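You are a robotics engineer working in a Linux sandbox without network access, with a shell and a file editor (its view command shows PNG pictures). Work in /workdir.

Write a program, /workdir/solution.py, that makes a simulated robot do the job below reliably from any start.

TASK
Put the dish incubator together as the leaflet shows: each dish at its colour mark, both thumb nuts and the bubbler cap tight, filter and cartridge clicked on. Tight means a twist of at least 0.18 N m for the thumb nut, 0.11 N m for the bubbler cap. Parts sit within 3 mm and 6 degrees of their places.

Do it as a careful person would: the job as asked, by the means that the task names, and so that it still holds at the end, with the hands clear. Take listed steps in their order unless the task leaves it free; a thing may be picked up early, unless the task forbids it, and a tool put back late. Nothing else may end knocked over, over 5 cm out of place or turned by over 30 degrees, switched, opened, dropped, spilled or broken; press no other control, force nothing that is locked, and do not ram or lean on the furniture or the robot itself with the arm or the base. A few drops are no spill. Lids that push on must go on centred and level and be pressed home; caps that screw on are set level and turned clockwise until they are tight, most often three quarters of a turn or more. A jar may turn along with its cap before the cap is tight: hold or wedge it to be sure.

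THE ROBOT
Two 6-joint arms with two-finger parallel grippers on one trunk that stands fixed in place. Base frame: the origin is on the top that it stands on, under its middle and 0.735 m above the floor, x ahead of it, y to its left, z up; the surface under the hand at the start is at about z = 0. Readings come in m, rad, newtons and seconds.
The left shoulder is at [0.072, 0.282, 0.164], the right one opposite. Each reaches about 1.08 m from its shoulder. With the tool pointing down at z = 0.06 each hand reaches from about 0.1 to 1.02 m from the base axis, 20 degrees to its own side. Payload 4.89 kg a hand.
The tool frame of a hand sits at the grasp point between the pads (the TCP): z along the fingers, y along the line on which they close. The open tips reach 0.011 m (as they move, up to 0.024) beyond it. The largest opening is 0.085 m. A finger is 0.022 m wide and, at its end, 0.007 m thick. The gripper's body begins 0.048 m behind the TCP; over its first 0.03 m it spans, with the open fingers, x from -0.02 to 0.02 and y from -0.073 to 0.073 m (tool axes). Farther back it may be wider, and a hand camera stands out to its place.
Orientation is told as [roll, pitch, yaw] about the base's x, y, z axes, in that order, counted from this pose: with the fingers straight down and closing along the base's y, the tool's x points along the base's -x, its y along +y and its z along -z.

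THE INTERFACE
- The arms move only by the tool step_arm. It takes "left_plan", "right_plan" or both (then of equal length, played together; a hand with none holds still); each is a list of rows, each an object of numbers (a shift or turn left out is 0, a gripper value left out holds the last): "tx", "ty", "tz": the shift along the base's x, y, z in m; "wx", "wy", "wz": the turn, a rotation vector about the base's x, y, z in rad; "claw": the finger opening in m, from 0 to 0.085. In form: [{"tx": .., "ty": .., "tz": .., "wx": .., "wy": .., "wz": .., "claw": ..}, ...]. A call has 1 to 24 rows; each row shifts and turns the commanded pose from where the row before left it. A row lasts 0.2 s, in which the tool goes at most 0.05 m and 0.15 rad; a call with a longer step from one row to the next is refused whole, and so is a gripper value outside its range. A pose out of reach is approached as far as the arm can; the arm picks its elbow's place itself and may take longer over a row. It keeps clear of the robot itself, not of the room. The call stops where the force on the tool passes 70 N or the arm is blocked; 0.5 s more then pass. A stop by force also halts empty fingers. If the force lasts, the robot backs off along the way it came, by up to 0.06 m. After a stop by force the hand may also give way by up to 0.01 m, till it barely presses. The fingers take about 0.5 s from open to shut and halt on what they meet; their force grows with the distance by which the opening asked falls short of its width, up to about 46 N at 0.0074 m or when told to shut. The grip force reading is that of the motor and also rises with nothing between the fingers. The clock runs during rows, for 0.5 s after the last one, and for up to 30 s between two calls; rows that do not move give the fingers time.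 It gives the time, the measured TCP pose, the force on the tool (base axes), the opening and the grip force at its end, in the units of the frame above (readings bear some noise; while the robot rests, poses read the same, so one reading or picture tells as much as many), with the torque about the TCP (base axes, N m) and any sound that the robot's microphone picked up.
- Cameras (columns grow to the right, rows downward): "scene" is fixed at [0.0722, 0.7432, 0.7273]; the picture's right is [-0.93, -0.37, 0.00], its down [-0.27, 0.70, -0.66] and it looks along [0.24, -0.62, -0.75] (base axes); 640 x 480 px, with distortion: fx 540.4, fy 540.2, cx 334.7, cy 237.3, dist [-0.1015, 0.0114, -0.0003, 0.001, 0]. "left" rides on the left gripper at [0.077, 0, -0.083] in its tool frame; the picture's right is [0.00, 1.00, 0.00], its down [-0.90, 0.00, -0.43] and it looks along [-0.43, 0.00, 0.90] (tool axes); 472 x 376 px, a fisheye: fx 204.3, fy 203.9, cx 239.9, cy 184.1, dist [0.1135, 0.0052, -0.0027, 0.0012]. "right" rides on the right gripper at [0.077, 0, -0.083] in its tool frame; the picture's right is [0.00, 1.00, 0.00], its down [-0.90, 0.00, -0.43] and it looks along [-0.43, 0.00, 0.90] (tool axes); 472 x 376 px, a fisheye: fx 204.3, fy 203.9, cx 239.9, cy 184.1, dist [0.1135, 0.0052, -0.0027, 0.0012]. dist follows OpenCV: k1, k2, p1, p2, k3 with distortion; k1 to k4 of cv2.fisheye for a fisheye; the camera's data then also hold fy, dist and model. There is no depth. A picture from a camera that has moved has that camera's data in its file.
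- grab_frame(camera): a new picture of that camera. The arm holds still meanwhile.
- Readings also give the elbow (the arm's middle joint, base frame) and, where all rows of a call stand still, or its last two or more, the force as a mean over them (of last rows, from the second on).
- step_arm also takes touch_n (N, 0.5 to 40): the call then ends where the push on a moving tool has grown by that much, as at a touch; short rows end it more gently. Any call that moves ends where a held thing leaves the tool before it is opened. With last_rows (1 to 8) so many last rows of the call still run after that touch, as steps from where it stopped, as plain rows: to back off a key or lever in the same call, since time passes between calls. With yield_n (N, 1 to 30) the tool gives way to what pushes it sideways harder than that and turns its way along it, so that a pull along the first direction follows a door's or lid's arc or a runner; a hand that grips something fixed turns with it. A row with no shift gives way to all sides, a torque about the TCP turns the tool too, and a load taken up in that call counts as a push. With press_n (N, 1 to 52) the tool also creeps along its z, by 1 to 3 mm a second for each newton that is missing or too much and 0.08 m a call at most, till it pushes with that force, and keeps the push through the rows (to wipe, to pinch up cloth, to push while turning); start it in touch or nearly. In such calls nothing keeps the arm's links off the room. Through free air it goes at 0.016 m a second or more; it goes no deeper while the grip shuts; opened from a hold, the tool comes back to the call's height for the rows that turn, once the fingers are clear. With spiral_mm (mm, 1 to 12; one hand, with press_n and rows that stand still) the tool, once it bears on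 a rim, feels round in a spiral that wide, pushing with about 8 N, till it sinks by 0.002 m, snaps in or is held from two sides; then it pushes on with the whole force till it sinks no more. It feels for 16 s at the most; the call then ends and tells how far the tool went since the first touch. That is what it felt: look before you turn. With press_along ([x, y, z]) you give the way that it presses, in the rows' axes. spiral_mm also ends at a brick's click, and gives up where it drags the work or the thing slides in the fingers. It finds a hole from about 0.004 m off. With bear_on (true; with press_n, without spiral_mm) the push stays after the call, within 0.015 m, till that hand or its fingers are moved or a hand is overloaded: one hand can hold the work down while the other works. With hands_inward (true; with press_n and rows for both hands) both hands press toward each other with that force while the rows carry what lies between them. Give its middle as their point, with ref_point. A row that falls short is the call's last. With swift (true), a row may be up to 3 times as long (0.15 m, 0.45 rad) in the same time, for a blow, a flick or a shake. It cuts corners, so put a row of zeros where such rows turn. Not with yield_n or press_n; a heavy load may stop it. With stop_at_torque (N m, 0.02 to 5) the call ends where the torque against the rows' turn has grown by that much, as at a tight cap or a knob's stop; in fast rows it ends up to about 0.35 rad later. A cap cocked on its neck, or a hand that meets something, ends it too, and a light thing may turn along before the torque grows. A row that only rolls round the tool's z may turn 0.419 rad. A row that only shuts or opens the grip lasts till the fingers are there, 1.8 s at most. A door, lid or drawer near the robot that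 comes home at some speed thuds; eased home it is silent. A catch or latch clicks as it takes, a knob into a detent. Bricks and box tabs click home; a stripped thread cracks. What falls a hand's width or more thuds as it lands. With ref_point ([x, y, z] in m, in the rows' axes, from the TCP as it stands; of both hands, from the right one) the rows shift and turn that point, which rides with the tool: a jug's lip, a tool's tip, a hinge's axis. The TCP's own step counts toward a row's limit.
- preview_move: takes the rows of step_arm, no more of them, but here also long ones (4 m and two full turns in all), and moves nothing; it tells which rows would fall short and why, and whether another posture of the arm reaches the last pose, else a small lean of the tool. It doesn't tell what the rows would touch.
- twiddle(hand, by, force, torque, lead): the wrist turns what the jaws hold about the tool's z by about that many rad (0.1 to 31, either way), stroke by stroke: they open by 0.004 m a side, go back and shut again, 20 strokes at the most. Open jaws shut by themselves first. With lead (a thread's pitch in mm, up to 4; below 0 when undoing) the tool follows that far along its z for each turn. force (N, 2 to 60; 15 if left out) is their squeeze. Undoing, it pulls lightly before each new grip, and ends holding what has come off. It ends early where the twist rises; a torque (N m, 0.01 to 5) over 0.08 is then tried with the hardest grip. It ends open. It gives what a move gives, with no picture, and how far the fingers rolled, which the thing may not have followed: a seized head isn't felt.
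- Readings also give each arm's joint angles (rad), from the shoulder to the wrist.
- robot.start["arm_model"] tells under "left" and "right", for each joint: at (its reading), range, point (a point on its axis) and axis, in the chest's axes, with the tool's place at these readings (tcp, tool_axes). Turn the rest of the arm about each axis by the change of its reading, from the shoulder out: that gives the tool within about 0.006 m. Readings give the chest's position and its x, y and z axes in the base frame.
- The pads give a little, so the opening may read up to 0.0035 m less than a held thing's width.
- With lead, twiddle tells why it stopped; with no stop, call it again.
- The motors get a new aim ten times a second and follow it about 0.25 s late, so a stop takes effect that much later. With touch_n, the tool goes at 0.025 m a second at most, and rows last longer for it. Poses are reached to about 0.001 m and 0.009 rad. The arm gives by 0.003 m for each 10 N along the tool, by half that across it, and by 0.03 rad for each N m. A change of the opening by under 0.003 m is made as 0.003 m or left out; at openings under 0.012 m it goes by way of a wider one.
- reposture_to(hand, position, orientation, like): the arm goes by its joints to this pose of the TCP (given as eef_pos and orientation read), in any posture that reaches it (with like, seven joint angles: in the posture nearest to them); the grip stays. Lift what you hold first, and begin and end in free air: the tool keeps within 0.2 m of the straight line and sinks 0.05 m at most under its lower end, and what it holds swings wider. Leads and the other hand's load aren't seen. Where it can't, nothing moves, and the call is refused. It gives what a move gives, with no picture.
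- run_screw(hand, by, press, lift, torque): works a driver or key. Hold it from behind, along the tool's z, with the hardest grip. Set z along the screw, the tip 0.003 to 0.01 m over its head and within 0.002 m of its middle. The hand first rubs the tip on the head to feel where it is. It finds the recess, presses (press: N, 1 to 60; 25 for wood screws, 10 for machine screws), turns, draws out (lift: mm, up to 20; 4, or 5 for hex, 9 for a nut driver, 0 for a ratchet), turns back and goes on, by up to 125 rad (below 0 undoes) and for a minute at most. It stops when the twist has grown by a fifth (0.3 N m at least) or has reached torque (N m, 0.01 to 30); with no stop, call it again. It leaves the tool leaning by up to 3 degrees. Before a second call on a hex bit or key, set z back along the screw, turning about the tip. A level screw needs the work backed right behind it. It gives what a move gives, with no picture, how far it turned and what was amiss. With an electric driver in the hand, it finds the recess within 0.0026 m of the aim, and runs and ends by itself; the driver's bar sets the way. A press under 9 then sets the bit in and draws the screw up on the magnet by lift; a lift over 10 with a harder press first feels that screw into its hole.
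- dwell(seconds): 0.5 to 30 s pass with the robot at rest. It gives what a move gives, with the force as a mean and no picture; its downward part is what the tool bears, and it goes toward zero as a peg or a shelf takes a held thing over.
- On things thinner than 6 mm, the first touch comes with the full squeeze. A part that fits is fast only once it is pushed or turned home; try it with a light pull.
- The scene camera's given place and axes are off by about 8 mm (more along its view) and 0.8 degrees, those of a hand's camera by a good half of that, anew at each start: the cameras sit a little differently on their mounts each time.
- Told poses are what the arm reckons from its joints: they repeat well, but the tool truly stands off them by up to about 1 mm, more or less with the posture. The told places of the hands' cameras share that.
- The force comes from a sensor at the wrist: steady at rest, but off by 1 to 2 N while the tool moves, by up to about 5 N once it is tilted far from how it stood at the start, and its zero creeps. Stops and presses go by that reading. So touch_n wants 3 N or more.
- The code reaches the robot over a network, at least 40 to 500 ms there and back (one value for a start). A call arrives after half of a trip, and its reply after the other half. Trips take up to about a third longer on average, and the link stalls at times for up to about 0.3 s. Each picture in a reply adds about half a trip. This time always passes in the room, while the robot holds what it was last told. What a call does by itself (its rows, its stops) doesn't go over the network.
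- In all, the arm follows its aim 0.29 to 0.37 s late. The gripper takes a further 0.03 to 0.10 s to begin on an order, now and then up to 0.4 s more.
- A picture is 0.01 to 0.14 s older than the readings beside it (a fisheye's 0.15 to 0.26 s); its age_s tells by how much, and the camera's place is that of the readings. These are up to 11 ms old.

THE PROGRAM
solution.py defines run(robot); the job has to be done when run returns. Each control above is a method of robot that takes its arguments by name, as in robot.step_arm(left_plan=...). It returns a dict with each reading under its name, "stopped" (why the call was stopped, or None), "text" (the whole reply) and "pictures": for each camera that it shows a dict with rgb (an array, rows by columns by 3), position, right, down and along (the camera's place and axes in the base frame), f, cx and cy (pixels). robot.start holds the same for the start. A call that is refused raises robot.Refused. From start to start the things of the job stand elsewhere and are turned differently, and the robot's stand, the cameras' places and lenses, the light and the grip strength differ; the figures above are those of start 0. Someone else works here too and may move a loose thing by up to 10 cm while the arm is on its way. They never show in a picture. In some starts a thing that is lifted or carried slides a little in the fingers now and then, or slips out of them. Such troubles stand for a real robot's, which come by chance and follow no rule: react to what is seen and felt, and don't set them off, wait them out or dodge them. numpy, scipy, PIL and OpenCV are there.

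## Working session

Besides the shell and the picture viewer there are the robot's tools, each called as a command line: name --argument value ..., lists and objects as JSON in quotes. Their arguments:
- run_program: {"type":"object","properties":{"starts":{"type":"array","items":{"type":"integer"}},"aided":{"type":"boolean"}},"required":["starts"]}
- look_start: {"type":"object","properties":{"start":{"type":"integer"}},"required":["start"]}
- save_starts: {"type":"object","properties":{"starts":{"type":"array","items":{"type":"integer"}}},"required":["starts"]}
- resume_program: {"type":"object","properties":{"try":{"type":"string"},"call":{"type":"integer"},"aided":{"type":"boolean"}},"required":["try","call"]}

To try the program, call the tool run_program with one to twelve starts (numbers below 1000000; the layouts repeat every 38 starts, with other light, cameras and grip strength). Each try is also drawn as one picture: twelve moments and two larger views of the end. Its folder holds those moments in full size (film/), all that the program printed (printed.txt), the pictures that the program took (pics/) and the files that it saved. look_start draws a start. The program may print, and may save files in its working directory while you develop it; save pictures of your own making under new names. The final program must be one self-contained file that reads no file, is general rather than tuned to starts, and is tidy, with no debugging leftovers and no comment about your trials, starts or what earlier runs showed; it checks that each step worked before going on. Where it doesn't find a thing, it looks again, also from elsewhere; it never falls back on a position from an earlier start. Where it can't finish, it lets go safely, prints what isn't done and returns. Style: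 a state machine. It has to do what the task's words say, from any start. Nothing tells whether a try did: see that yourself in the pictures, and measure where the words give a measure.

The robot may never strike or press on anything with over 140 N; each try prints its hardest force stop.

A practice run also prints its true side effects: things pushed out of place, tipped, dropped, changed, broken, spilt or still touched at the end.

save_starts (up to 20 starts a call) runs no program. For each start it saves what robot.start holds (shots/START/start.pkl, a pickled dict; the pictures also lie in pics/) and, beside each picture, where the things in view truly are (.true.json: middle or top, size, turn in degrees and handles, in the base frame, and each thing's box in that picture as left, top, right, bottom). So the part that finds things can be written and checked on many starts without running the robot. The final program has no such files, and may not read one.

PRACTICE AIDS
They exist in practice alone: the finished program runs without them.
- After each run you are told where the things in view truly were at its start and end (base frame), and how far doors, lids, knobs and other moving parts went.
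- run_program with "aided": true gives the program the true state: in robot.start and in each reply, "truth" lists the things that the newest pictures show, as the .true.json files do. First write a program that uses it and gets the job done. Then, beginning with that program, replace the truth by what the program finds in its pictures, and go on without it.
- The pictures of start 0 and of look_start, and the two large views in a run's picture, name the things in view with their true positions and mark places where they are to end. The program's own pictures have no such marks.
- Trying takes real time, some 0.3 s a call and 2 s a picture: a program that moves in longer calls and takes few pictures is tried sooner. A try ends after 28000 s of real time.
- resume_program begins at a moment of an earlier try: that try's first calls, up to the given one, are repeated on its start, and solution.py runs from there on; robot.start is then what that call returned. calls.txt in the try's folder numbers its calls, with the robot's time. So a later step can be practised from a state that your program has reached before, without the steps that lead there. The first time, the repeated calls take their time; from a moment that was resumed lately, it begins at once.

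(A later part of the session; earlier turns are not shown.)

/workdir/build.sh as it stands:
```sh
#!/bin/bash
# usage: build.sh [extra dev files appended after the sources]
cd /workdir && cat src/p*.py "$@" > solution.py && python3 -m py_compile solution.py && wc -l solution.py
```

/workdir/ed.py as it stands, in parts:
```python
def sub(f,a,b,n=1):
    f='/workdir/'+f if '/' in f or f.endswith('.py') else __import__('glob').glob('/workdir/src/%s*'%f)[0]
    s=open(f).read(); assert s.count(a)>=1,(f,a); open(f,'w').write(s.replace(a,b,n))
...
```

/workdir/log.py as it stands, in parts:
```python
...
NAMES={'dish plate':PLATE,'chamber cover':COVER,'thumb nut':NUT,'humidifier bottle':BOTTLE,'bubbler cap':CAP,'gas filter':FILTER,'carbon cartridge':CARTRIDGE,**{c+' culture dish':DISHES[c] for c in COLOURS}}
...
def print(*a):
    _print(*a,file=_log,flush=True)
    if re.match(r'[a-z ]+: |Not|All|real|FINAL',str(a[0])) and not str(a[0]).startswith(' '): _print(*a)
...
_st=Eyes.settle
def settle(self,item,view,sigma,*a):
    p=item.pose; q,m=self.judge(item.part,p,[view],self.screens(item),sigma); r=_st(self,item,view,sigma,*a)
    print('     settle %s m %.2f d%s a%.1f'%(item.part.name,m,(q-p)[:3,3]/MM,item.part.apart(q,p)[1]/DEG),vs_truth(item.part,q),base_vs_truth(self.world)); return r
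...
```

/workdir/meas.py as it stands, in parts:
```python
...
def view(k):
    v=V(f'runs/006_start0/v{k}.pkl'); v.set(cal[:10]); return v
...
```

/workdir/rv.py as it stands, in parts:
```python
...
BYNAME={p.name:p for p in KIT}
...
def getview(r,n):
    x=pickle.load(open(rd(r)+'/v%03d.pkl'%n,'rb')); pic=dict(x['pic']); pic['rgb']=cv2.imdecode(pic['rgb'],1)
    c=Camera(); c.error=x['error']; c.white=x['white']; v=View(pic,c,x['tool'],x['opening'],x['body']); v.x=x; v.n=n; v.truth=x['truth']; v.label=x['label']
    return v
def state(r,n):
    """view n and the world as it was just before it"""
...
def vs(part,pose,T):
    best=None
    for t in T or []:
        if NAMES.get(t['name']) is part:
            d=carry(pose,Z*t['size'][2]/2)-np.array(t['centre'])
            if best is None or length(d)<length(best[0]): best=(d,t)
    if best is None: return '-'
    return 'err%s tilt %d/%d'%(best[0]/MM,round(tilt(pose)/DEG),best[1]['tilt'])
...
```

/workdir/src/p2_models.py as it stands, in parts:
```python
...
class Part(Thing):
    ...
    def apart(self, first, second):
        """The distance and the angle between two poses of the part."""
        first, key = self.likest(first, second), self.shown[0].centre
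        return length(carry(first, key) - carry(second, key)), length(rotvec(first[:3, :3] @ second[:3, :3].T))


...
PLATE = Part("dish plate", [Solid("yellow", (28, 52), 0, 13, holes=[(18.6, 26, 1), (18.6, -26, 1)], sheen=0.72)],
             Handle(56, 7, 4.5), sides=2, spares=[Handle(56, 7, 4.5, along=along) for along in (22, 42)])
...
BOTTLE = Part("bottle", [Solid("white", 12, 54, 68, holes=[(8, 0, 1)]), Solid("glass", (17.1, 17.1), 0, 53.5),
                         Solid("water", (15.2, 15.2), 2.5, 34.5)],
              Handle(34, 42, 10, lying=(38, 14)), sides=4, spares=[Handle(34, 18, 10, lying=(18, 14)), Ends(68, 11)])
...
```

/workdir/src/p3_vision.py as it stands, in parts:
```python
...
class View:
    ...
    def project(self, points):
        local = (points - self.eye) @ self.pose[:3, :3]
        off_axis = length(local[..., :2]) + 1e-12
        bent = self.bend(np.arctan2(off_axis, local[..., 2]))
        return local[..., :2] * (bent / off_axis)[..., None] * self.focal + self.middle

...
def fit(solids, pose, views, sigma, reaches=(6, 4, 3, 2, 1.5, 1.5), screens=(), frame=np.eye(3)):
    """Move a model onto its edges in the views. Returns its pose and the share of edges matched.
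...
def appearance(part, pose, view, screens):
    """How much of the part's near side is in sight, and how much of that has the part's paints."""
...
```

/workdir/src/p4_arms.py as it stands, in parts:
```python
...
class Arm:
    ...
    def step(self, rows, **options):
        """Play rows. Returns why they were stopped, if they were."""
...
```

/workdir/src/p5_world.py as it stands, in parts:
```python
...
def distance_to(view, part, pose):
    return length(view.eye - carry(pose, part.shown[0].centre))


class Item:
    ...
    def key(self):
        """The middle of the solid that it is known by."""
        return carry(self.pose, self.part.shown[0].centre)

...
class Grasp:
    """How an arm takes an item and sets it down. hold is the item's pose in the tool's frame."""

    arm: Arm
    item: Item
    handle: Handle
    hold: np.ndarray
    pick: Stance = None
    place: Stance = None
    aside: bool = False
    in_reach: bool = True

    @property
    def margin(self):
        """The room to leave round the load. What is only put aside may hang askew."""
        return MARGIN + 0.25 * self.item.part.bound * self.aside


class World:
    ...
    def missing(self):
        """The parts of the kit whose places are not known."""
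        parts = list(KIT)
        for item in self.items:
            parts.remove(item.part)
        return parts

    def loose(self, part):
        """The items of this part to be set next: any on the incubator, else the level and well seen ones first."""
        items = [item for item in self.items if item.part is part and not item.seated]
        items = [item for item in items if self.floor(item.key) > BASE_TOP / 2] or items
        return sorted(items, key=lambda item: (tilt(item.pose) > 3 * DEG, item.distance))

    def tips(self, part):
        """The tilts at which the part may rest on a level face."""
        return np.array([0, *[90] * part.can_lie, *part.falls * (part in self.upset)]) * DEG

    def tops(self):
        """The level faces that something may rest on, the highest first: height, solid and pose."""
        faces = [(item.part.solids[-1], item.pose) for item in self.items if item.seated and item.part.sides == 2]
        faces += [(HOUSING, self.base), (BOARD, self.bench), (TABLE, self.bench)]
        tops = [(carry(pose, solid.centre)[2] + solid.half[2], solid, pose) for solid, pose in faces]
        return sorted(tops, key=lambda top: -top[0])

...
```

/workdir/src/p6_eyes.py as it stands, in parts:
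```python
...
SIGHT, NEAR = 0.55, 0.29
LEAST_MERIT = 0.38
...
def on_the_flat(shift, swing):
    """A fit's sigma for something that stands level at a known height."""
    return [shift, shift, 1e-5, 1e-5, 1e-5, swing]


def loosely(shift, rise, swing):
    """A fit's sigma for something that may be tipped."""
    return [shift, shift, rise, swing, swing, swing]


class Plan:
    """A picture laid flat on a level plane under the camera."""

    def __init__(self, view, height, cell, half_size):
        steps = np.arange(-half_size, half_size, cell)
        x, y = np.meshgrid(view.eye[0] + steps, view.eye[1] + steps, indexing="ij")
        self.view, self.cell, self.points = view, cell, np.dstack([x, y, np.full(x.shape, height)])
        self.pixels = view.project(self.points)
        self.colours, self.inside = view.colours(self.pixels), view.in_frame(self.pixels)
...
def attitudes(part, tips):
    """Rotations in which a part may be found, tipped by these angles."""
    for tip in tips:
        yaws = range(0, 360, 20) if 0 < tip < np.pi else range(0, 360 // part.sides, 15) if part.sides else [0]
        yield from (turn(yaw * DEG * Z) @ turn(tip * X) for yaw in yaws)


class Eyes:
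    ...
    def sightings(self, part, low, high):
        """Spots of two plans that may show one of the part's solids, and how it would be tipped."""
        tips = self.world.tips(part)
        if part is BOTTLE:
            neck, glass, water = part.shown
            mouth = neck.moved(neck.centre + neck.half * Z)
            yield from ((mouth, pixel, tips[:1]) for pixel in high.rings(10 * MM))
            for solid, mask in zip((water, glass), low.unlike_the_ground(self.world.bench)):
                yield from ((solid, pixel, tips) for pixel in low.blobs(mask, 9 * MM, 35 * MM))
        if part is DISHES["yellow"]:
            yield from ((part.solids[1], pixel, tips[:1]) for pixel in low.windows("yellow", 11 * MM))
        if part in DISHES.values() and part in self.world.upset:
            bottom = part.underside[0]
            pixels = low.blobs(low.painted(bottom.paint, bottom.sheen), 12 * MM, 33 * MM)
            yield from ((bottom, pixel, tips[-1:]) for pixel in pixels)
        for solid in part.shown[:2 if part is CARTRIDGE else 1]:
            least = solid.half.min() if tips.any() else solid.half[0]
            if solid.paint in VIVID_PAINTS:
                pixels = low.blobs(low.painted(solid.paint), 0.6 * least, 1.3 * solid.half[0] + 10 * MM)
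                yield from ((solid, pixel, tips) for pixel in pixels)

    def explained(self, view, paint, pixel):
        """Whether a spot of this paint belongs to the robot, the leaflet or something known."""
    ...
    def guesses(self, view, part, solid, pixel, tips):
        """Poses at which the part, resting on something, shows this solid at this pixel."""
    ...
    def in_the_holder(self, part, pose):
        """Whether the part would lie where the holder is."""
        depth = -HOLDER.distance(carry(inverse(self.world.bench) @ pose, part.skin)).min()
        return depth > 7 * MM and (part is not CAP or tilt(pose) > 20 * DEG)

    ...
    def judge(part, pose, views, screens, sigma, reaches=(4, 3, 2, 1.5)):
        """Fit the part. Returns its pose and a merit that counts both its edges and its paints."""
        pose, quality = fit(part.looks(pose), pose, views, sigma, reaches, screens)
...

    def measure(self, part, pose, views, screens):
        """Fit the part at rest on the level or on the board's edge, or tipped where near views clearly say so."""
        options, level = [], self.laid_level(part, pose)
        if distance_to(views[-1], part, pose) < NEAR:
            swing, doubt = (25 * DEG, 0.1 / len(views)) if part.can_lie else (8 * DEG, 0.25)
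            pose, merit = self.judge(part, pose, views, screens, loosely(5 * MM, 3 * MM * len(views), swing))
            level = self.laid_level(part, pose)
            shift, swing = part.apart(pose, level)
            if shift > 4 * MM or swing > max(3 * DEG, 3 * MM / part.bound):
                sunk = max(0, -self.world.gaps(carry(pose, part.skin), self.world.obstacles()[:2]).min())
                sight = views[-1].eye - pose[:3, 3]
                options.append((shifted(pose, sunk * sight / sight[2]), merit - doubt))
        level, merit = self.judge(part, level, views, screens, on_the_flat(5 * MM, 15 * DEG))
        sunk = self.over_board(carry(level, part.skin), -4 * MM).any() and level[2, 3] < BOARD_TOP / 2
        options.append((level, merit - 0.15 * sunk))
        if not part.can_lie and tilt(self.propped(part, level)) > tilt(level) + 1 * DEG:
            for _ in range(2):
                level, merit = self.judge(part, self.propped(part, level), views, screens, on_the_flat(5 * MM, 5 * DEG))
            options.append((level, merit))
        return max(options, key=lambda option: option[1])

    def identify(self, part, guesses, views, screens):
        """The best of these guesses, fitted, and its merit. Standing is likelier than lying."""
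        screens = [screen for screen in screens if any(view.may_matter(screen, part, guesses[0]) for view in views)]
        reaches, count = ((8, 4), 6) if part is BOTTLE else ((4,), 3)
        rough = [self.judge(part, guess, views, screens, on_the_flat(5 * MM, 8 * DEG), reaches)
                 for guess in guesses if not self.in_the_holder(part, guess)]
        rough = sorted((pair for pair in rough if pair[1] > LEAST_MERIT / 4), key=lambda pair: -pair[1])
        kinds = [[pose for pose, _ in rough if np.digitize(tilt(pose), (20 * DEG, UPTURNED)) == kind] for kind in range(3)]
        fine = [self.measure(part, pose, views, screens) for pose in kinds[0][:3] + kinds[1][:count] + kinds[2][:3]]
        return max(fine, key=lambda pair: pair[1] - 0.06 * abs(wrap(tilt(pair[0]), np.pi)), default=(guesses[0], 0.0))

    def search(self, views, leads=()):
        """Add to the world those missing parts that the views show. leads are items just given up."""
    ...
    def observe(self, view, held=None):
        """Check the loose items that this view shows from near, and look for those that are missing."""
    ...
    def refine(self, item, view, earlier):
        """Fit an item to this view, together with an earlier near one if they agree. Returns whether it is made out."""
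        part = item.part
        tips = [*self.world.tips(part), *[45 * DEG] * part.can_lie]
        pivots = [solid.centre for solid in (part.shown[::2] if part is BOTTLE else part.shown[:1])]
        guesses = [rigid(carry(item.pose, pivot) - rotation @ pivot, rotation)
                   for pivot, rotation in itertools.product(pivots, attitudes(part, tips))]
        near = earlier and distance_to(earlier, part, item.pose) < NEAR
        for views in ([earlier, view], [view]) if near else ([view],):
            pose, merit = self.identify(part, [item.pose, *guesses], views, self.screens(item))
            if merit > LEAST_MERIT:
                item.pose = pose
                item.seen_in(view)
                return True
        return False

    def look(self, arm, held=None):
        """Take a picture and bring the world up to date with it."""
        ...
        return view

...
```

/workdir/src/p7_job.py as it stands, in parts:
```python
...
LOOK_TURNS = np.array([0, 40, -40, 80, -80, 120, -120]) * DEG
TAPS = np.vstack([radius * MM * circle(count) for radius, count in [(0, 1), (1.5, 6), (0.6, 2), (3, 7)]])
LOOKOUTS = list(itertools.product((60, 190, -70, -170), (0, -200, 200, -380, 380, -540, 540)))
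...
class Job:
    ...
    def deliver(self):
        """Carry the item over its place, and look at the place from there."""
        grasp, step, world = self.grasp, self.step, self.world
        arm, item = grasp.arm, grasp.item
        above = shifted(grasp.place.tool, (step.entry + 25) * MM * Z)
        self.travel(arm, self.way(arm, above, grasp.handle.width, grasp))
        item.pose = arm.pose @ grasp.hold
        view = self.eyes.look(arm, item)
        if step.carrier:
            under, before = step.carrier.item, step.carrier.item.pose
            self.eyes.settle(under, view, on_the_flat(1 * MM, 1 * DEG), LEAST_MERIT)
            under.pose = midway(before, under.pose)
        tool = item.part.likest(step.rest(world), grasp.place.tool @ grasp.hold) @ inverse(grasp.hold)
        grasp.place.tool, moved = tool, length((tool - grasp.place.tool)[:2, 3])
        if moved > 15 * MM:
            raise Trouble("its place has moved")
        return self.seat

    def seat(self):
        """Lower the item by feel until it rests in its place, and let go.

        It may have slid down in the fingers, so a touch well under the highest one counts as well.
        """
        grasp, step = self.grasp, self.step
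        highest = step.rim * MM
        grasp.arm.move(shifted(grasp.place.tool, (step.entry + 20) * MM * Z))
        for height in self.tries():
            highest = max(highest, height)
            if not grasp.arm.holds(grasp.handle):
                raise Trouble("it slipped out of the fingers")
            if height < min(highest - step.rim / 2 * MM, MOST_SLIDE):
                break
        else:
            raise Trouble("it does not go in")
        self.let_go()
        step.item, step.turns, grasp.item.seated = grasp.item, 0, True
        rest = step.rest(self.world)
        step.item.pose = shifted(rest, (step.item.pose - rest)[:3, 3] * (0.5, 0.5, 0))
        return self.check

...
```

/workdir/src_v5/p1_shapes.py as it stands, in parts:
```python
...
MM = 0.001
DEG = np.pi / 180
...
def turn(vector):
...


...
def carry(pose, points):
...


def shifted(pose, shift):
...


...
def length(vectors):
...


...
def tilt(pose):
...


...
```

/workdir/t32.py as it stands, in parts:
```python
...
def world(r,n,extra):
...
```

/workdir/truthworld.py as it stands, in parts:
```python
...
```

```bash
cd /workdir && cp -r src src_v6 && cat ed.py && cat > e10.py <<'EOF'
from ed import *
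sub('p7','''[(0, 1), (1.5, 6), (0.6, 2), (3, 7)]''','''[(0, 1), (1.5, 6), (0.6, 2), (3, 7), (0.6, 3)]''')
sub('p7','''        view = self.eyes.look(arm, item)
''','''        view = self.eyes.look(arm, item)
        grasp.slid = 0 if step.guided else self.eyes.slide(item, view)
''')
sub('p7','highest = step.rim * MM\n','highest = step.rim * MM + grasp.slid\n')
sub('p7','It may have slid down in the fingers, so a touch','It may have slid in the fingers unseen, so a touch')
sub('p5','''    in_reach: bool = True
''','''    in_reach: bool = True
    slid: float = 0.0
''')
sub('p6','''    def settle(self''','''    def slide(self, item, view):
        """How far the held item has slid down in the fingers, at the least."""
        screens, sigma = self.screens(item), loosely(1.5 * MM, 3 * MM, 2 * DEG)
        fits = [self.judge(item.part, shifted(item.pose, -drop * MM * Z), [view], screens, sigma) for drop in (0, 4, 8)]
        pose, merit = max(fits, key=lambda pair: pair[1])
        return max(0, (item.pose - pose)[2, 3] - 2 * MM) if merit > LEAST_MERIT else 0

    def settle(self''')
sub('p5','''    def tops(self):''','''    def slants(self, part):
        """The tilts at which the part is looked for: after a fall it may lean on something."""
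        return np.r_[self.tips(part), np.array([22, 40] if part in self.upset and not part.can_lie else []) * DEG]

    def tops(self):''')
sub('p6','''        yaws = range(0, 360, 20) if 0 < tip < np.pi else range(0, 360 // part.sides, 15) if part.sides else [0]
        yield from (turn(yaw * DEG * Z) @ turn(tip * X) for yaw in yaws)''','''        yaws, spins = range(0, 360 // part.sides, 15) if part.sides else [0], [0]
        if 0 < tip < np.pi:
            yaws, spins = range(0, 360, 20), range(0, 180, 45) if part.sides == 2 else [0]
        yield from (turn(yaw * DEG * Z) @ turn(tip * X) @ turn(spin * DEG * Z) for yaw in yaws for spin in spins)''')
sub('p6','''1.3 * solid.half[0] + 10 * MM)
                yield from ((solid, pixel, tips) for pixel in pixels)''','''1.3 * solid.half[0] + 10 * MM)
                yield from ((solid, pixel, self.world.slants(part)) for pixel in pixels)''')
EOF
python3 e10.py && ./build.sh && cat dev.py && RAW=1 python3 rv.py 032_start143 13 14 15
```

```text
def sub(f,a,b,n=1):
    f='/workdir/'+f if '/' in f or f.endswith('.py') else __import__('glob').glob('/workdir/src/%s*'%f)[0]
    s=open(f).read(); assert s.count(a)>=1,(f,a); open(f,'w').write(s.replace(a,b,n))
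def between(f,a,b,new):
    f=__import__('glob').glob('/workdir/src/%s*'%f)[0] if not f.endswith('.py') else '/workdir/'+f
    s=open(f).read(); i=s.index(a); j=s.index(b,i) if b else len(s); open(f,'w').write(s[:i]+new+s[j:])
2111 solution.py
import pickle,glob,json,os,time
for _f in sorted(glob.glob('/workdir/src/p*.py')): exec(compile(open(_f).read(),_f,'exec'))
from viz import overlay,sheet
class FakeLink:
    def __init__(s,start):
        s.robot=s; s.start=start; s.reading=dict(start)
def fake(n=0): return FakeLink(pickle.load(open(f'/workdir/shots/{n}/start.pkl','rb')))
```

View /workdir/view/a.png

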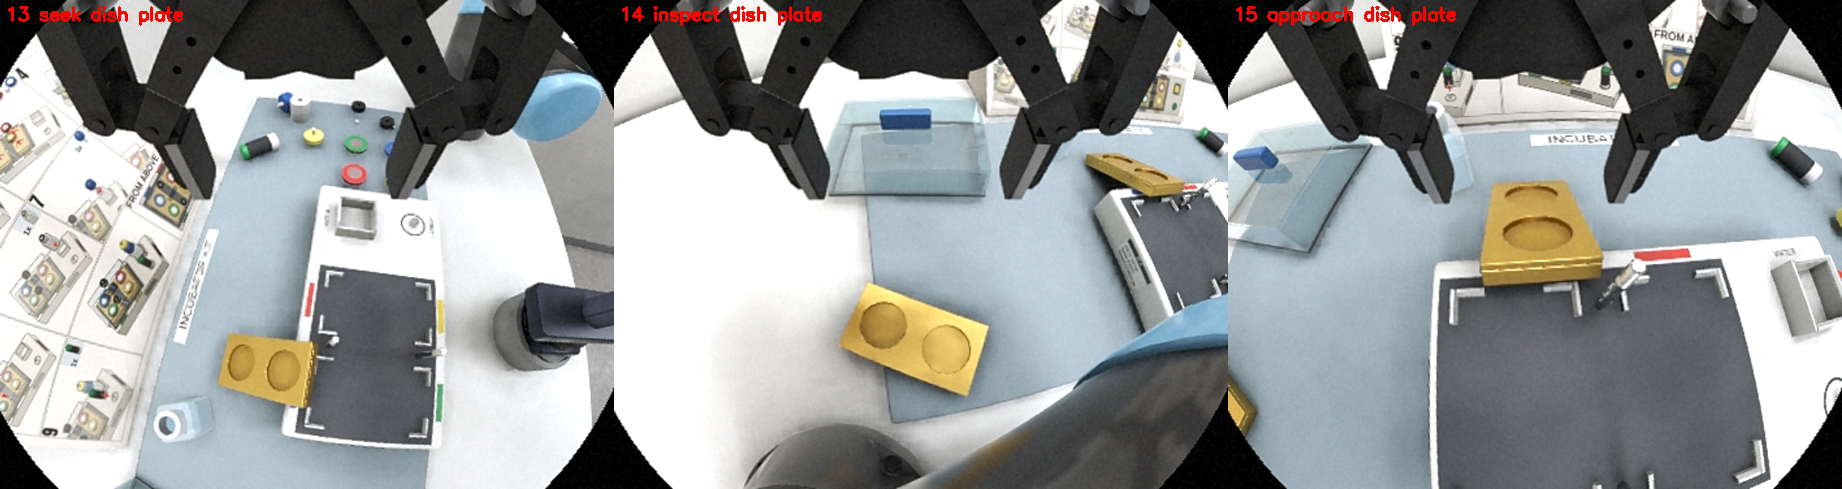

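```bash
cd /workdir && cat > e10.py <<'EOF'
from ed import *
sub('p6','''        if distance_to(views[-1], part, pose) < NEAR:
            swing, doubt = (25 * DEG, 0.1 / len(views)) if part.can_lie else (8 * DEG, 0.25)
''','''        fallen = part in self.world.upset and not part.can_lie
        if distance_to(views[-1], part, pose) < NEAR + 0.05 * fallen:
            swing, doubt = (25 * DEG, 0.1 / len(views)) if part.can_lie else (8 * DEG, 0.13 if fallen else 0.25)
''')
sub('p6','''        near = earlier and''','''        if part in self.world.upset and not part.can_lie:
            guesses += self.guesses(view, part, part.shown[0], view.project(item.key), self.world.slants(part))
        near = earlier and''')
EOF
python3 e10.py; cat > t58.py <<'EOF'
from rv import *
r='032_start143'
for n in range(13,28):
    v,w,e=state(r,n); w.upset.add(PLATE)
    w.items=[i for i in w.items if not(i.part is PLATE and i.key[1]<.2)]
    t=time.time(); e.search([v]); it=[i for i in w.items if i.part is PLATE and i.key[1]<.2]
    if not it: print(n,v.label,'none'); continue
    it=it[0]; a=vs(PLATE,it.pose,v.truth); m=e.judge(PLATE,it.pose,[v],e.screens(it),on_the_flat(MM,DEG))[1]; e.refine(it,v,None)
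    print(n,v.label,'%.2f'%it.distance,a,'%.2f'%m,'|',vs(PLATE,it.pose,v.truth),'%.1fs'%(time.time()-t))
EOF
python3 t58.py; cat t39.py
```

```text
13 seek 0.27 err[-2.4  0.6  0.6] tilt 35/30 0.63 | err[-0.8  0.6 -1.8] tilt 30/30 1.6s
14 inspect 0.28 err[-41.   63.7  43.8] tilt 40/30 0.53 | err[-39.7  67.   43.3] tilt 39/30 2.5s
15 approach none
16 seek 0.29 err[ -4.9  -0.3 -25.5] tilt 0/30 0.41 | err[ -5.   -0.3 -25.5] tilt 0/30 1.7s
17 inspect none
18 approach none
19 seek 0.27 err[ -5.    0.8 -25.5] tilt 0/30 0.43 | err[-0.9  0.8 -0.6] tilt 29/30 1.7s
20 inspect none
21 approach none
22 seek 0.29 err[ -4.8   0.9 -25.5] tilt 0/30 0.41 | err[ -4.9   0.9 -25.5] tilt 0/30 1.7s
23 inspect none
24 approach none
25 seek 0.27 err[-1.1  0.6 -0.4] tilt 29/30 0.75 | err[-1.2  0.7 -1.5] tilt 30/30 1.7s
26 inspect 0.28 err[-40.   63.9  43.2] tilt 40/30 0.48 | err[-40.   63.9  43.2] tilt 40/30 2.5s
27 approach none
# search regression for given parts: t39.py 'nut|cartridge' RUNGLOB [stride]
from rv import *
import sys,re,collections
from multiprocessing import Pool
pat=sys.argv[1]; parts=[p for n,p in NAMES.items() if re.search(pat,n)]
def one(f):
    r,n=f.split('/')[1],int(f[-7:-4]); v,w,e=state(r,n)
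    if w.bench is None or not e.marks or v.label in('deliver','survey'): return []
    T=[t for t in v.truth if NAMES.get(t['name']) in parts and t['centre'][2]<.06 and length(v.eye-t['centre'])<.4 and v.sees(np.array([t['centre']]))[0]]
    if not T: return []
    w.items=[i for i in w.items if i.seated or i.part not in parts]; old=list(w.items); m=w.missing; w.missing=lambda:[p for p in m() if p in parts]
    e.search([v]); out=[]; new=[i for i in w.items if i not in old]; used=set()
    for i in new:
        c=[(length(carry(i.pose,Z*t['size'][2]/2)-t['centre']),k,t) for k,t in enumerate(v.truth) if NAMES.get(t['name']) is i.part]
        d,k,t=min(c,key=lambda a:a[0]) if c else (1,0,None)
        kind='false' if d>.02 else 'good' if d<.005+.02*max(0,length(v.eye-t['centre'])-.2) and abs(tilt(i.pose)/DEG-t['tilt'])<20 else 'off'
        if d<.02: used.add(id(t))
        out.append((i.part.name,kind,r,n,v.label,vs(i.part,i.pose,v.truth)))
    out+=[(NAMES[t['name']].name,'missed',r,n,v.label,'%.2f'%length(v.eye-t['centre'])) for t in T if id(t) not in used]
    return out
if __name__=='__main__':
    F=sorted(glob.glob('runs/%s*/v*.pkl'%sys.argv[2]))[::int(sys.argv[3])]
    R=sum(Pool(2).map(one,F,1),[]); print(sorted(collections.Counter(r[:2] for r in R).items())); pickle.dump(R,open('/tmp/t39.pkl','wb'))
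    if len(sys.argv)>4:
        for r in R:
            if re.search(sys.argv[4],r[1]): print(*r)
```

```bash
cd /workdir && cat > t59.py <<'EOF'
from rv import *
r='032_start143'
v,w,e=state(r,25); w.upset.add(PLATE); w.items=[i for i in w.items if not(i.part is PLATE and i.key[1]<.2)]; e.search([v]); true=w.items[-1].pose
for n in (14,15,16,17):
    v,w,e=state(r,n); w.upset.add(PLATE)
    w.items=[i for i in w.items if not(i.part is PLATE and i.key[1]<.2)]
    p,m=e.judge(PLATE,true,[v],e.screens(),loosely(5*MM,3*MM,8*DEG)); print(n,vs(PLATE,p,v.truth),m,appearance(PLATE,p,v,e.screens()),[p.name for p in w.missing()])
    plans = [Plan(v, height, 1.5 * MM, min(0.42, 1.5 * v.eye[2])) for height in (0.025, 0.075)]
    for solid,pix,tips in e.sightings(PLATE,*plans):
        print('  ',pix,v.project(carry(true,PLATE.middle)),e.explained(v,'yellow',pix))
        if e.explained(v,'yellow',pix): continue
        G=list(e.guesses(v,PLATE,solid,pix,tips)); R=[e.judge(PLATE,g,[v],e.screens(),on_the_flat(5*MM,8*DEG),(4,)) for g in G]
        R.sort(key=lambda p:-p[1])
        for k,(p,m) in enumerate(R):
            d,a=PLATE.apart(p,true)
            if k<4 or (d<.015 and a<15*DEG): q,mm=e.measure(PLATE,p,[v],e.screens()); print('      ',k,'%.2f d%.0f a%.0f'%(m,d/MM,a/DEG),'->',vs(PLATE,q,v.truth),'%.2f'%mm)
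EOF
python3 t59.py
```

```text
14 err[-0.2 -0.1 -0.2] tilt 29/30 0.5807648742653932 (np.float64(1.0000000000542442), np.float64(0.9999999999457557)) ['dish plate']
   [240.4 116. ] [ 72.9 242.9] True
   [ 69.3 240.6] [ 72.9 242.9] False
       0 0.46 d26 a71 -> err[ 10.6 -22.8 -25.5] tilt 0/30 0.26
       1 0.45 d9 a47 -> err[ -4.7   4.  -25.5] tilt 0/30 -0.01
       2 0.39 d86 a35 -> err[-41.   63.7  43.8] tilt 40/30 0.41
       3 0.39 d89 a74 -> err[-45.6  63.6  46.1] tilt 40/30 0.30
       37 0.16 d9 a13 -> err[ -5.5  -0.1 -25.5] tilt 0/30 0.10
15 err[-0.3  0.5 -1.4] tilt 30/30 0.7475840718771004 (np.float64(1.0000000000596718), np.float64(0.9999999999403281)) ['dish plate']
   [234.3 197.9] [236.2 206.7] False
       0 0.12 d9 a11 -> err[ -6.4   2.3 -25.5] tilt 0/30 0.10
       1 0.12 d12 a76 -> err[-22.7  -0.3  22.9] tilt 39/30 0.03
       2 0.10 d9 a51 -> err[-17.2  -2.   11.2] tilt 21/30 0.03
       3 0.09 d8 a21 -> err[-10.8  -0.4   4.3] tilt 23/30 0.11
       37 0.04 d9 a14 -> err[-8.4  0.6  1.9] tilt 23/30 -0.03
       217 -0.03 d11 a13 -> err[ -6.5   2.8 -25.5] tilt 0/30 0.11
16 err[-0.4  0.8 -2.5] tilt 30/30 0.8085835052834607 (np.float64(1.000000000029727), np.float64(0.9999999999702729)) ['dish plate']
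   [393.2 177.2] [235.8 110.8] True
   [238.8 108.6] [235.8 110.8] False
       0 0.43 d8 a19 -> err[ -4.9  -0.3 -25.5] tilt 0/30 0.41
       1 0.43 d8 a23 -> err[ -4.7  -0.3 -25.5] tilt 0/30 0.41
       2 0.40 d8 a33 -> err[-5.5 -0.7 11.4] tilt 44/30 0.31
       3 0.37 d6 a11 -> err[-1.9  0.7  0.9] tilt 35/30 0.53
       12 0.27 d6 a12 -> err[-2.4  0.7  1.4] tilt 36/30 0.46
       15 0.26 d8 a10 -> err[-0.6  0.7 -1.2] tilt 29/30 0.67
       16 0.26 d8 a8 -> err[-0.6  0.7 -1.2] tilt 29/30 0.67
17 err[ 0.5 -0.5 -0.6] tilt 30/30 0.5532699327694856 (np.float64(0.8627819094474233), np.float64(0.9999999999382783)) ['dish plate']
   [240.  115.8] [186.8 303. ] True
   [184.6 302.3] [186.8 303. ] False
       0 0.41 d27 a70 -> err[  9.5 -22.4 -25.5] tilt 0/30 0.22
       1 0.37 d66 a75 -> err[-28.5  47.4  32.4] tilt 24/30 0.30
       2 0.36 d15 a9 -> err[ -5.2 -13.2 -25.5] tilt 0/30 0.08
       3 0.34 d35 a80 -> err[ 11.  -28.1 -25.5] tilt 0/30 0.24
       23 0.19 d9 a12 -> err[ -5.9   6.5 -25.5] tilt 0/30 0.04
```

```bash
cd /workdir && cat > e10.py <<'EOF'
from ed import *
sub('p6','''        reaches, count = ((8, 4), 6) if part is BOTTLE else ((4,), 3)
        rough = [self.judge(part, guess, views, screens, on_the_flat(5 * MM, 8 * DEG), reaches)
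                 for guess in guesses if not self.in_the_holder(part, guess)]
''','''        count = 6 if part in (BOTTLE, PLATE) else 3
        rough = [self.judge(part, guess, views, screens, *leeway(part, guess))
                 for guess in guesses if not self.in_the_holder(part, guess)]
''')
sub('p6','''class Plan:''','''def leeway(part, guess):
    """The sigma and the reaches of a first, rough fit."""
    if part.sides == 2 and tilt(guess) > 15 * DEG:
        return loosely(6 * MM, 4 * MM, 8 * DEG), (12, 8, 5, 3) if part is PLATE else (6, 3)
    return on_the_flat(5 * MM, 8 * DEG), (8, 4) if part is BOTTLE else (4,)


class Plan:''')
EOF
python3 e10.py; python3 t58.py
```

```text
13 seek 0.27 err[-0.8  0.6 -1.7] tilt 30/30 0.79 | err[-0.9  0.6 -1.6] tilt 30/30 4.9s
14 inspect none
15 approach 0.17 err[-0.3  0.5 -1.5] tilt 30/30 0.76 | err[-0.1  0.5 -1.6] tilt 30/30 7.7s
16 seek 0.27 err[-0.5  0.7 -1.3] tilt 30/30 0.79 | err[-0.5  0.7 -1.3] tilt 30/30 4.7s
17 inspect none
18 approach 0.17 err[-0.4  0.7 -1.4] tilt 30/30 0.75 | err[-0.4  0.7 -1.4] tilt 30/30 8.0s
19 seek 0.27 err[-0.9  0.8 -1.5] tilt 30/30 0.75 | err[-0.9  0.8 -1.5] tilt 30/30 4.5s
20 inspect 0.29 err[-32.4  66.9  36.3] tilt 36/30 0.73 | err[-36.6  64.1  39.7] tilt 39/30 5.4s
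21 approach 0.17 err[-0.3  0.6 -1.5] tilt 30/30 0.76 | err[-0.3  0.6 -1.5] tilt 30/30 8.0s
22 seek 0.27 err[-0.7  1.1 -1.7] tilt 30/30 0.80 | err[-0.7  1.1 -1.5] tilt 30/30 4.3s
23 inspect none
24 approach 0.17 err[-0.7  0.5 -1.1] tilt 30/30 0.69 | err[-0.8  0.5 -1.1] tilt 30/30 7.1s
25 seek 0.27 err[-1.2  0.8 -1.7] tilt 30/30 0.80 | err[-1.2  0.7 -1.7] tilt 30/30 3.9s
26 inspect none
27 approach 0.17 err[-0.3  0.5 -1.3] tilt 30/30 0.75 | err[-0.3  0.6 -1.3] tilt 30/30 6.8s
```

```bash
cd /workdir && cat > t60.py <<'EOF'
# refine regression with upset forced: t60.py 'plate|dish|cover' RUNGLOB stride
from rv import *
import sys,re
from multiprocessing import Pool
def one(f):
    r,n='/workdir/'+os.path.dirname(f),int(f[-7:-4]); v=getview(r,n)
    if v.label not in('inspect','approach') or not re.search(sys.argv[1],v.x['part']) or not v.truth: return []
    out=[]
    for up in (0,1):
        v,w,e=state(r,n); part=BYNAME[v.x['part']]
        if up: w.upset.add(part)
        its=w.loose(part)
        if not its: return []
        it=min(its,key=lambda i:distance_to(v,part,i.pose)); ea=it.view
        e.observe(v); its=w.loose(part)
        if not its: return []
        it=min(its,key=lambda i:distance_to(v,part,i.pose)); ok=e.refine(it,v,ea)
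        c=[(length(carry(it.pose,Z*t['size'][2]/2)-t['centre']),abs(tilt(it.pose)/DEG-t['tilt'])) for t in v.truth if NAMES.get(t['name']) is part]
        if not c: return []
        d,a=min(c); out.append((part.name.split()[-1],up,'fail' if not ok else 'good' if d<.0025 and a<3 else 'off',f[5:],v.label,vs(part,it.pose,v.truth)))
    return out
if __name__=='__main__':
    F=sorted(glob.glob('runs/%s*/v*.pkl'%sys.argv[2]))[::int(sys.argv[3])]
    R=sum(Pool(2).map(one,F,1),[]); print(sorted(collections.Counter(r[:3] for r in R).items()))
    for r in R:
        if r[2]!='good': print(*r)
EOF
time python3 t60.py 'plate|dish|cover' '03[02]' 1 | cut -c1-400
```

```text
Still running in the background as job /tmp/bash_jobs.1000/30e86da561d8 (pid 8123).
```

```bash
cat /tmp/bash_jobs.1000/30e86da561d8/stdout | head -70
```

```text
[(('cover', 0, 'good'), 71), (('cover', 0, 'off'), 1), (('cover', 1, 'good'), 67), (('cover', 1, 'off'), 5), (('dish', 0, 'good'), 190), (('dish', 1, 'good'), 190), (('plate', 0, 'fail'), 5), (('plate', 0, 'good'), 114), (('plate', 0, 'off'), 1), (('plate', 1, 'fail'), 5), (('plate', 1, 'good'), 115)]
plate 0 off 032_start108/v020.pkl inspect err[-0.2  0.3  1.5] tilt 0/11
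cover 0 off 032_start108/v044.pkl inspect err[-0.2  3.6 -0. ] tilt 0/0
cover 1 off 032_start108/v044.pkl inspect err[ 0.   3.4 -0. ] tilt 0/0
cover 1 off 032_start108/v046.pkl inspect err[-1.2  0.7  3.8] tilt 4/0
cover 1 off 032_start122/v044.pkl inspect err[ 2.  -1.5  4.6] tilt 8/0
cover 1 off 032_start122/v046.pkl inspect err[2.1 2.6 8.6] tilt 11/0
plate 0 fail 032_start143/v015.pkl approach err[ -5.1   3.5 -25.5] tilt 0/30
plate 1 fail 032_start143/v015.pkl approach err[ -5.1   3.5 -25.5] tilt 0/30
plate 0 fail 032_start143/v018.pkl approach err[ -5.    0.5 -25.5] tilt 0/30
plate 1 fail 032_start143/v018.pkl approach err[ -5.    0.5 -25.5] tilt 0/30
plate 0 fail 032_start143/v021.pkl approach err[ -5.2   0.8 -25.5] tilt 0/30
plate 1 fail 032_start143/v021.pkl approach err[ -5.2   0.8 -25.5] tilt 0/30
plate 0 fail 032_start143/v024.pkl approach err[ -5.    1.  -25.5] tilt 0/30
plate 1 fail 032_start143/v024.pkl approach err[ -5.    1.  -25.5] tilt 0/30
plate 0 fail 032_start143/v027.pkl approach err[ -5.3   1.9 -25.5] tilt 0/30
plate 1 fail 032_start143/v027.pkl approach err[ -5.3   1.9 -25.5] tilt 0/30
cover 1 off 032_start151/v036.pkl inspect err[ 1.3 -2.2  4.8] tilt 8/0
```

```bash
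cd /workdir && ls runs/032_start143/s*.pkl; cat mkresume.py; python3 mkresume.py 032_start143 96 && ./build.sh log.py resume.py
```

```text
runs/032_start143/s029.pkl
runs/032_start143/s096.pkl
runs/032_start143/s112.pkl
runs/032_start143/s128.pkl
runs/032_start143/s144.pkl
runs/032_start143/s160.pkl
"""mkresume.py RUN CALL -> resume.py (dev): makes survey load the state saved at that call"""
import sys,glob,base64
d=glob.glob('/workdir/runs/%s*'%sys.argv[1])[0]; b=base64.b64encode(open(d+'/s%03d.pkl'%int(sys.argv[2]),'rb').read())
open('/workdir/resume.py','w').write('''
import base64
_S=pickle.loads(base64.b64decode(%r))
def _survey(j):
    w=j.world; S=_S; D.job=j; D.calls=S['calls']; D.n=S['n']; w.base,w.bench,w.leaflet_shift,j.eyes.marks=S['base'],S['bench'],S['shift'],S['marks']
    for a,(e,wh) in zip(j.arms,S['cams']):
        a.camera.error,a.camera.white=e,wh
        if a.side==S['arm']: j.arm=a
    for name,pose,seated in S['items']:
        it=Item({p.name:p for p in KIT}[name],pose); it.seated=seated; w.items.append(it)
    j.steps=leaflet_steps(S['marks'])
    for s,(i,done,turns) in zip(j.steps,S['steps']): s.item=None if i is None else w.items[i]; s.done=done; s.turns=turns
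    return j.choose
Job.survey=_survey
_run2=run
def run(robot):
    if 'arm_model' not in robot.start: robot.start['arm_model']=_S['model']
    _run2(robot)
'''%b)
2243 solution.py
```

resume_program --try "032_start143" --call 96 --aided true

```text
start 143: the program ran to its end; ended at 1660 s after 442 calls; force stops 0; side effects: none; picture: runs/033_start143/film.png
truly, at the start (base frame, m): dish plate middle [0.268, 0.182, 0.015], turned 96.0 degrees; dish plate middle [0.194, 0.345, 0.015], turned -29.0 degrees; blue culture dish middle [0.188, -0.262, 0.015], turned -89.0 degrees; red culture dish middle [0.252, -0.196, 0.015], turned -89.0 degrees; green culture dish middle [0.253, -0.261, 0.015], turned -89.0 degrees; yellow culture dish middle [0.187, -0.197, 0.015], turned -89.0 degrees; chamber cover middle [0.396, 0.323, 0.037], turned 78.0 degrees; humidifier bottle middle [0.386, 0.143, 0.042], turned -155.0 degrees; thumb nut middle [0.201, -0.331, 0.016], turned 18.0 degrees; thumb nut middle [0.253, -0.368, 0.015], turned -9.0 degrees; bubbler cap middle [0.372, -0.353, 0.025], turned 133.0 degrees; gas filter middle [0.321, -0.261, 0.024], turned -89.0 degrees; carbon cartridge middle [0.401, -0.227, 0.021], turned 128.0 degrees; incubator leaflet middle [0.56, -0.003, 0.133], turned -89.0 degrees; incubator kit board middle [0.29, -0.006, 0.023], turned -89.0 degrees
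truly, at the end (base frame, m): dish plate middle [0.217, 0.003, 0.055], turned -89.0 degrees; dish plate middle [0.216, 0.088, 0.055], turned 91.0 degrees; blue culture dish middle [0.242, 0.089, 0.064], turned -85.0 degrees; red culture dish middle [0.242, 0.004, 0.064], turned -90.0 degrees; green culture dish middle [0.19, 0.088, 0.064], turned -70.0 degrees; yellow culture dish middle [0.192, 0.002, 0.064], turned 163.0 degrees; chamber cover middle [0.217, 0.045, 0.077], turned -89.0 degrees; humidifier bottle middle [0.248, -0.096, 0.082], turned -178.0 degrees; thumb nut middle [0.26, 0.046, 0.093], turned -154.0 degrees; thumb nut middle [0.172, 0.044, 0.093], turned -36.0 degrees; bubbler cap middle [0.248, -0.096, 0.099], turned -122.0 degrees; gas filter middle [0.248, -0.096, 0.137], turned -46.0 degrees; carbon cartridge middle [0.179, -0.105, 0.077], turned 113.0 degrees
dish plate: the left hand did not get where it was sent: stopped in row 9 (left hand): the held thing left the tool; the commanded pose is now the measured one
All done.
real 3022 s, calls 538, pictures 77
```

```bash
cd /workdir; cut -c1-170 runs/033_start143/log.txt | sed -n 1,70p
```

```text
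seek     dish plate  c100 v13 t229 r405 cpu2.9 
inspect  dish plate  c103 v14 t237 r422 cpu2.8 
plan     dish plate  c116 v15 t245 r458 cpu5.8 left lean 45/45 gap 8.0/9.0 aside True
approach dish plate  c120 v15 t265 r476 cpu4.6 err[-0.2  0.  -0.5] tilt 0/0 yaw -0
grip     dish plate  c123 v16 t277 r498 cpu0.0 w 55.9
     . step_arm ['heard: thud', 'stopped in row 9 (left hand): the held thing left the tool'] z 169.8
     follow miss [100.5  57.9 107.6] at [363.  494.9 169.8] 171.4341909364784 t: 288.7 ; left_eef_pos: [0.363, 0.4949, 0.1698] ; left_orientation: [0.075, -0.693, 2.965] 
put_aside dish plate  c125 v16 t289 r540 cpu2.8 
dish plate: the left hand did not get where it was sent: stopped in row 9 (left hand): the held thing left the tool; the commanded pose is now the measured one
recover  dish plate  c126 v16 t291 r544 cpu0.0 
seek     dish plate  c130 v16 t298 r558 cpu2.7 
inspect  dish plate  c133 v17 t304 r570 cpu2.7 
plan     dish plate  c135 v18 t304 r575 cpu0.2 left lean 0/0 gap 8.0/8.1 aside False
approach dish plate  c138 v18 t314 r589 cpu4.6 err[-0.7  0.7 -0.5] tilt 0/0 yaw 0
grip     dish plate  c141 v19 t327 r605 cpu0.0 w 55.9
deliver  dish plate  c143 v19 t332 r617 cpu0.2 hold err[-1.7  0.2  5.5] tilt 0/0 yaw 0 base[0.1 0.6]
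     feel True [-0.5  0.2  6.7] F [-0.5 -0.2 -1.7]
seat     dish plate  c148 v20 t344 r639 cpu0.0 
     settle dish plate m 0.52 d[ 0.8  0.2 -0. ] a0.6 err[-0.8  0.  -0.5] tilt 0/0 yaw 0 base[-0.2  0.8]
check    dish plate  c149 v20 t344 r640 cpu0.1 
inspect  dish plate  c153 v21 t350 r658 cpu9.2 
plan     dish plate  c155 v22 t350 r674 cpu2.0 left lean 0/30 gap 10.0/10.0 aside True
approach dish plate  c158 v22 t367 r687 cpu5.0 err[-0.4  0.7 -1.5] tilt 30/30 yaw -0
grip     dish plate  c161 v23 t379 r707 cpu0.0 w 55.9
put_aside dish plate  c166 v23 t396 r743 cpu0.1 
inspect  dish plate  c170 v23 t404 r755 cpu2.4 
plan     dish plate  c172 v24 t404 r760 cpu0.3 left lean 0/0 gap 8.0/8.1 aside False
approach dish plate  c175 v24 t413 r772 cpu4.2 err[ 0.2  0.2 -0.5] tilt 0/0 yaw -0
grip     dish plate  c178 v25 t425 r795 cpu0.0 w 55.9
deliver  dish plate  c180 v25 t430 r812 cpu0.4 hold err[-0.1  0.5  3.3] tilt 0/0 yaw -0 base[-0.5  0.7]
     feel True [0.1 0.4 3.9] F [ 0.3 -0.1 -2. ]
seat     dish plate  c185 v26 t443 r836 cpu0.0 
     settle dish plate m 0.51 d[-0.8  0.4 -0. ] a0.0 err[-1.   0.3 -0.5] tilt 0/0 yaw -0 base[-0.1  0.7]
check    dish plate  c186 v26 t443 r837 cpu0.1 
inspect  blue dish   c191 v27 t455 r856 cpu1.7 
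plan     blue dish   c194 v28 t462 r867 cpu0.6 left lean 0/0 gap 9.8/5.8 aside False
approach blue dish   c197 v28 t471 r879 cpu0.2 err[-0.3  0.1 -0. ] tilt 0/0 yaw 0
grip     blue dish   c200 v29 t478 r891 cpu0.0 w 36.8
     settle dish plate m 0.50 d[-0.  -0.1 -0. ] a0.2 err[-0.7  0.1 -0.5] tilt 0/0 yaw 0 base[-0.1  0.9]
deliver  blue dish   c202 v29 t483 r904 cpu0.3 hold err[-0.1  0.  -0.4] tilt 0/0 yaw 0 base[-0.1  0.9]
     feel True [ 0.   0.4 -0.6] F [-0.6 -0.3  0.1]
seat     blue dish   c207 v30 t496 r929 cpu0.0 
     settle blue dish m 0.75 d[-0.1  0.5 -0. ] a0.0 err[-0.8  0.2  0. ] tilt 0/0 yaw 0 base[0.1 0.8]
check    blue dish   c208 v30 t496 r931 cpu0.1 
inspect  red dish    c213 v31 t507 r947 cpu0.3 
plan     red dish    c215 v32 t507 r952 cpu1.0 right lean 0/0 gap 9.8/5.8 aside False
approach red dish    c218 v32 t515 r959 cpu0.2 err[-0.1  0.  -0. ] tilt 0/0 yaw 0
grip     red dish    c221 v33 t523 r973 cpu0.0 w 36.8
     settle dish plate m 0.54 d[ 0.4  0.1 -0. ] a0.3 err[-0.9  0.2 -0.5] tilt 0/0 yaw 0 base[-0.3  0.5]
deliver  red dish    c223 v33 t527 r983 cpu0.2 hold err[0.1 0.4 0.3] tilt 0/0 yaw 0 base[-0.3  0.5]
     feel True [0.3 0.  0.6] F [0.7 0.4 0.6]
seat     red dish    c228 v34 t540 r1009 cpu0.0 
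     settle red dish m 0.73 d[-1.  0.  0.] a0.0 err[-0.7 -0.1  0. ] tilt 0/0 yaw 0 base[-0.1  0.6]
check    red dish    c229 v34 t540 r1010 cpu0.1 
inspect  green dish  c233 v35 t546 r1021 cpu1.4 
plan     green dish  c235 v36 t546 r1027 cpu1.0 right lean 0/0 gap 9.8/5.8 aside False
approach green dish  c238 v36 t555 r1035 cpu0.2 err[-0.4 -0.2 -0. ] tilt 0/0 yaw 0
grip     green dish  c241 v37 t562 r1046 cpu0.0 w 36.3
     settle dish plate m 0.34 d[ 0.2  0.1 -0. ] a0.9 err[-0.3  0.2 -0.5] tilt 0/0 yaw -1 base[0.4 0.9]
deliver  green dish  c243 v37 t567 r1059 cpu0.2 hold err[ 0.3 -0.3  0.8] tilt 0/0 yaw 0 base[0.4 0.9]
     feel True [ 0.  -0.2  1.1] F [ 0.8 -0.1  1. ]
seat     green dish  c248 v38 t580 r1084 cpu0.0 
     settle green dish m 0.72 d[ 0.   0.2 -0. ] a0.0 err[-0.6 -0.3  0. ] tilt 0/0 yaw 0 base[0.3 0.9]
check    green dish  c249 v38 t580 r1085 cpu0.1 
inspect  yellow dish c253 v39 t586 r1095 cpu0.2 
plan     yellow dish c255 v40 t586 r1099 cpu1.1 right lean 0/0 gap 9.8/5.8 aside False
approach yellow dish c258 v40 t594 r1109 cpu0.2 err[-0.1  0.  -0. ] tilt 0/0 yaw 0
grip     yellow dish c261 v41 t602 r1123 cpu0.0 w 36.3
     settle dish plate m 0.20 d[ 0.3 -0.9 -0. ] a0.2 err[ 0.8 -0.3 -0.5] tilt 0/0 yaw 0 base[0.3 0.9]
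deliver  yellow dish c263 v41 t608 r1140 cpu0.2 hold err[-0.4  0.8  1.1] tilt 0/0 yaw 0 base[0.3 0.9]
```

```bash
cd /workdir && ./build.sh log.py
```

```text
2225 solution.py
```

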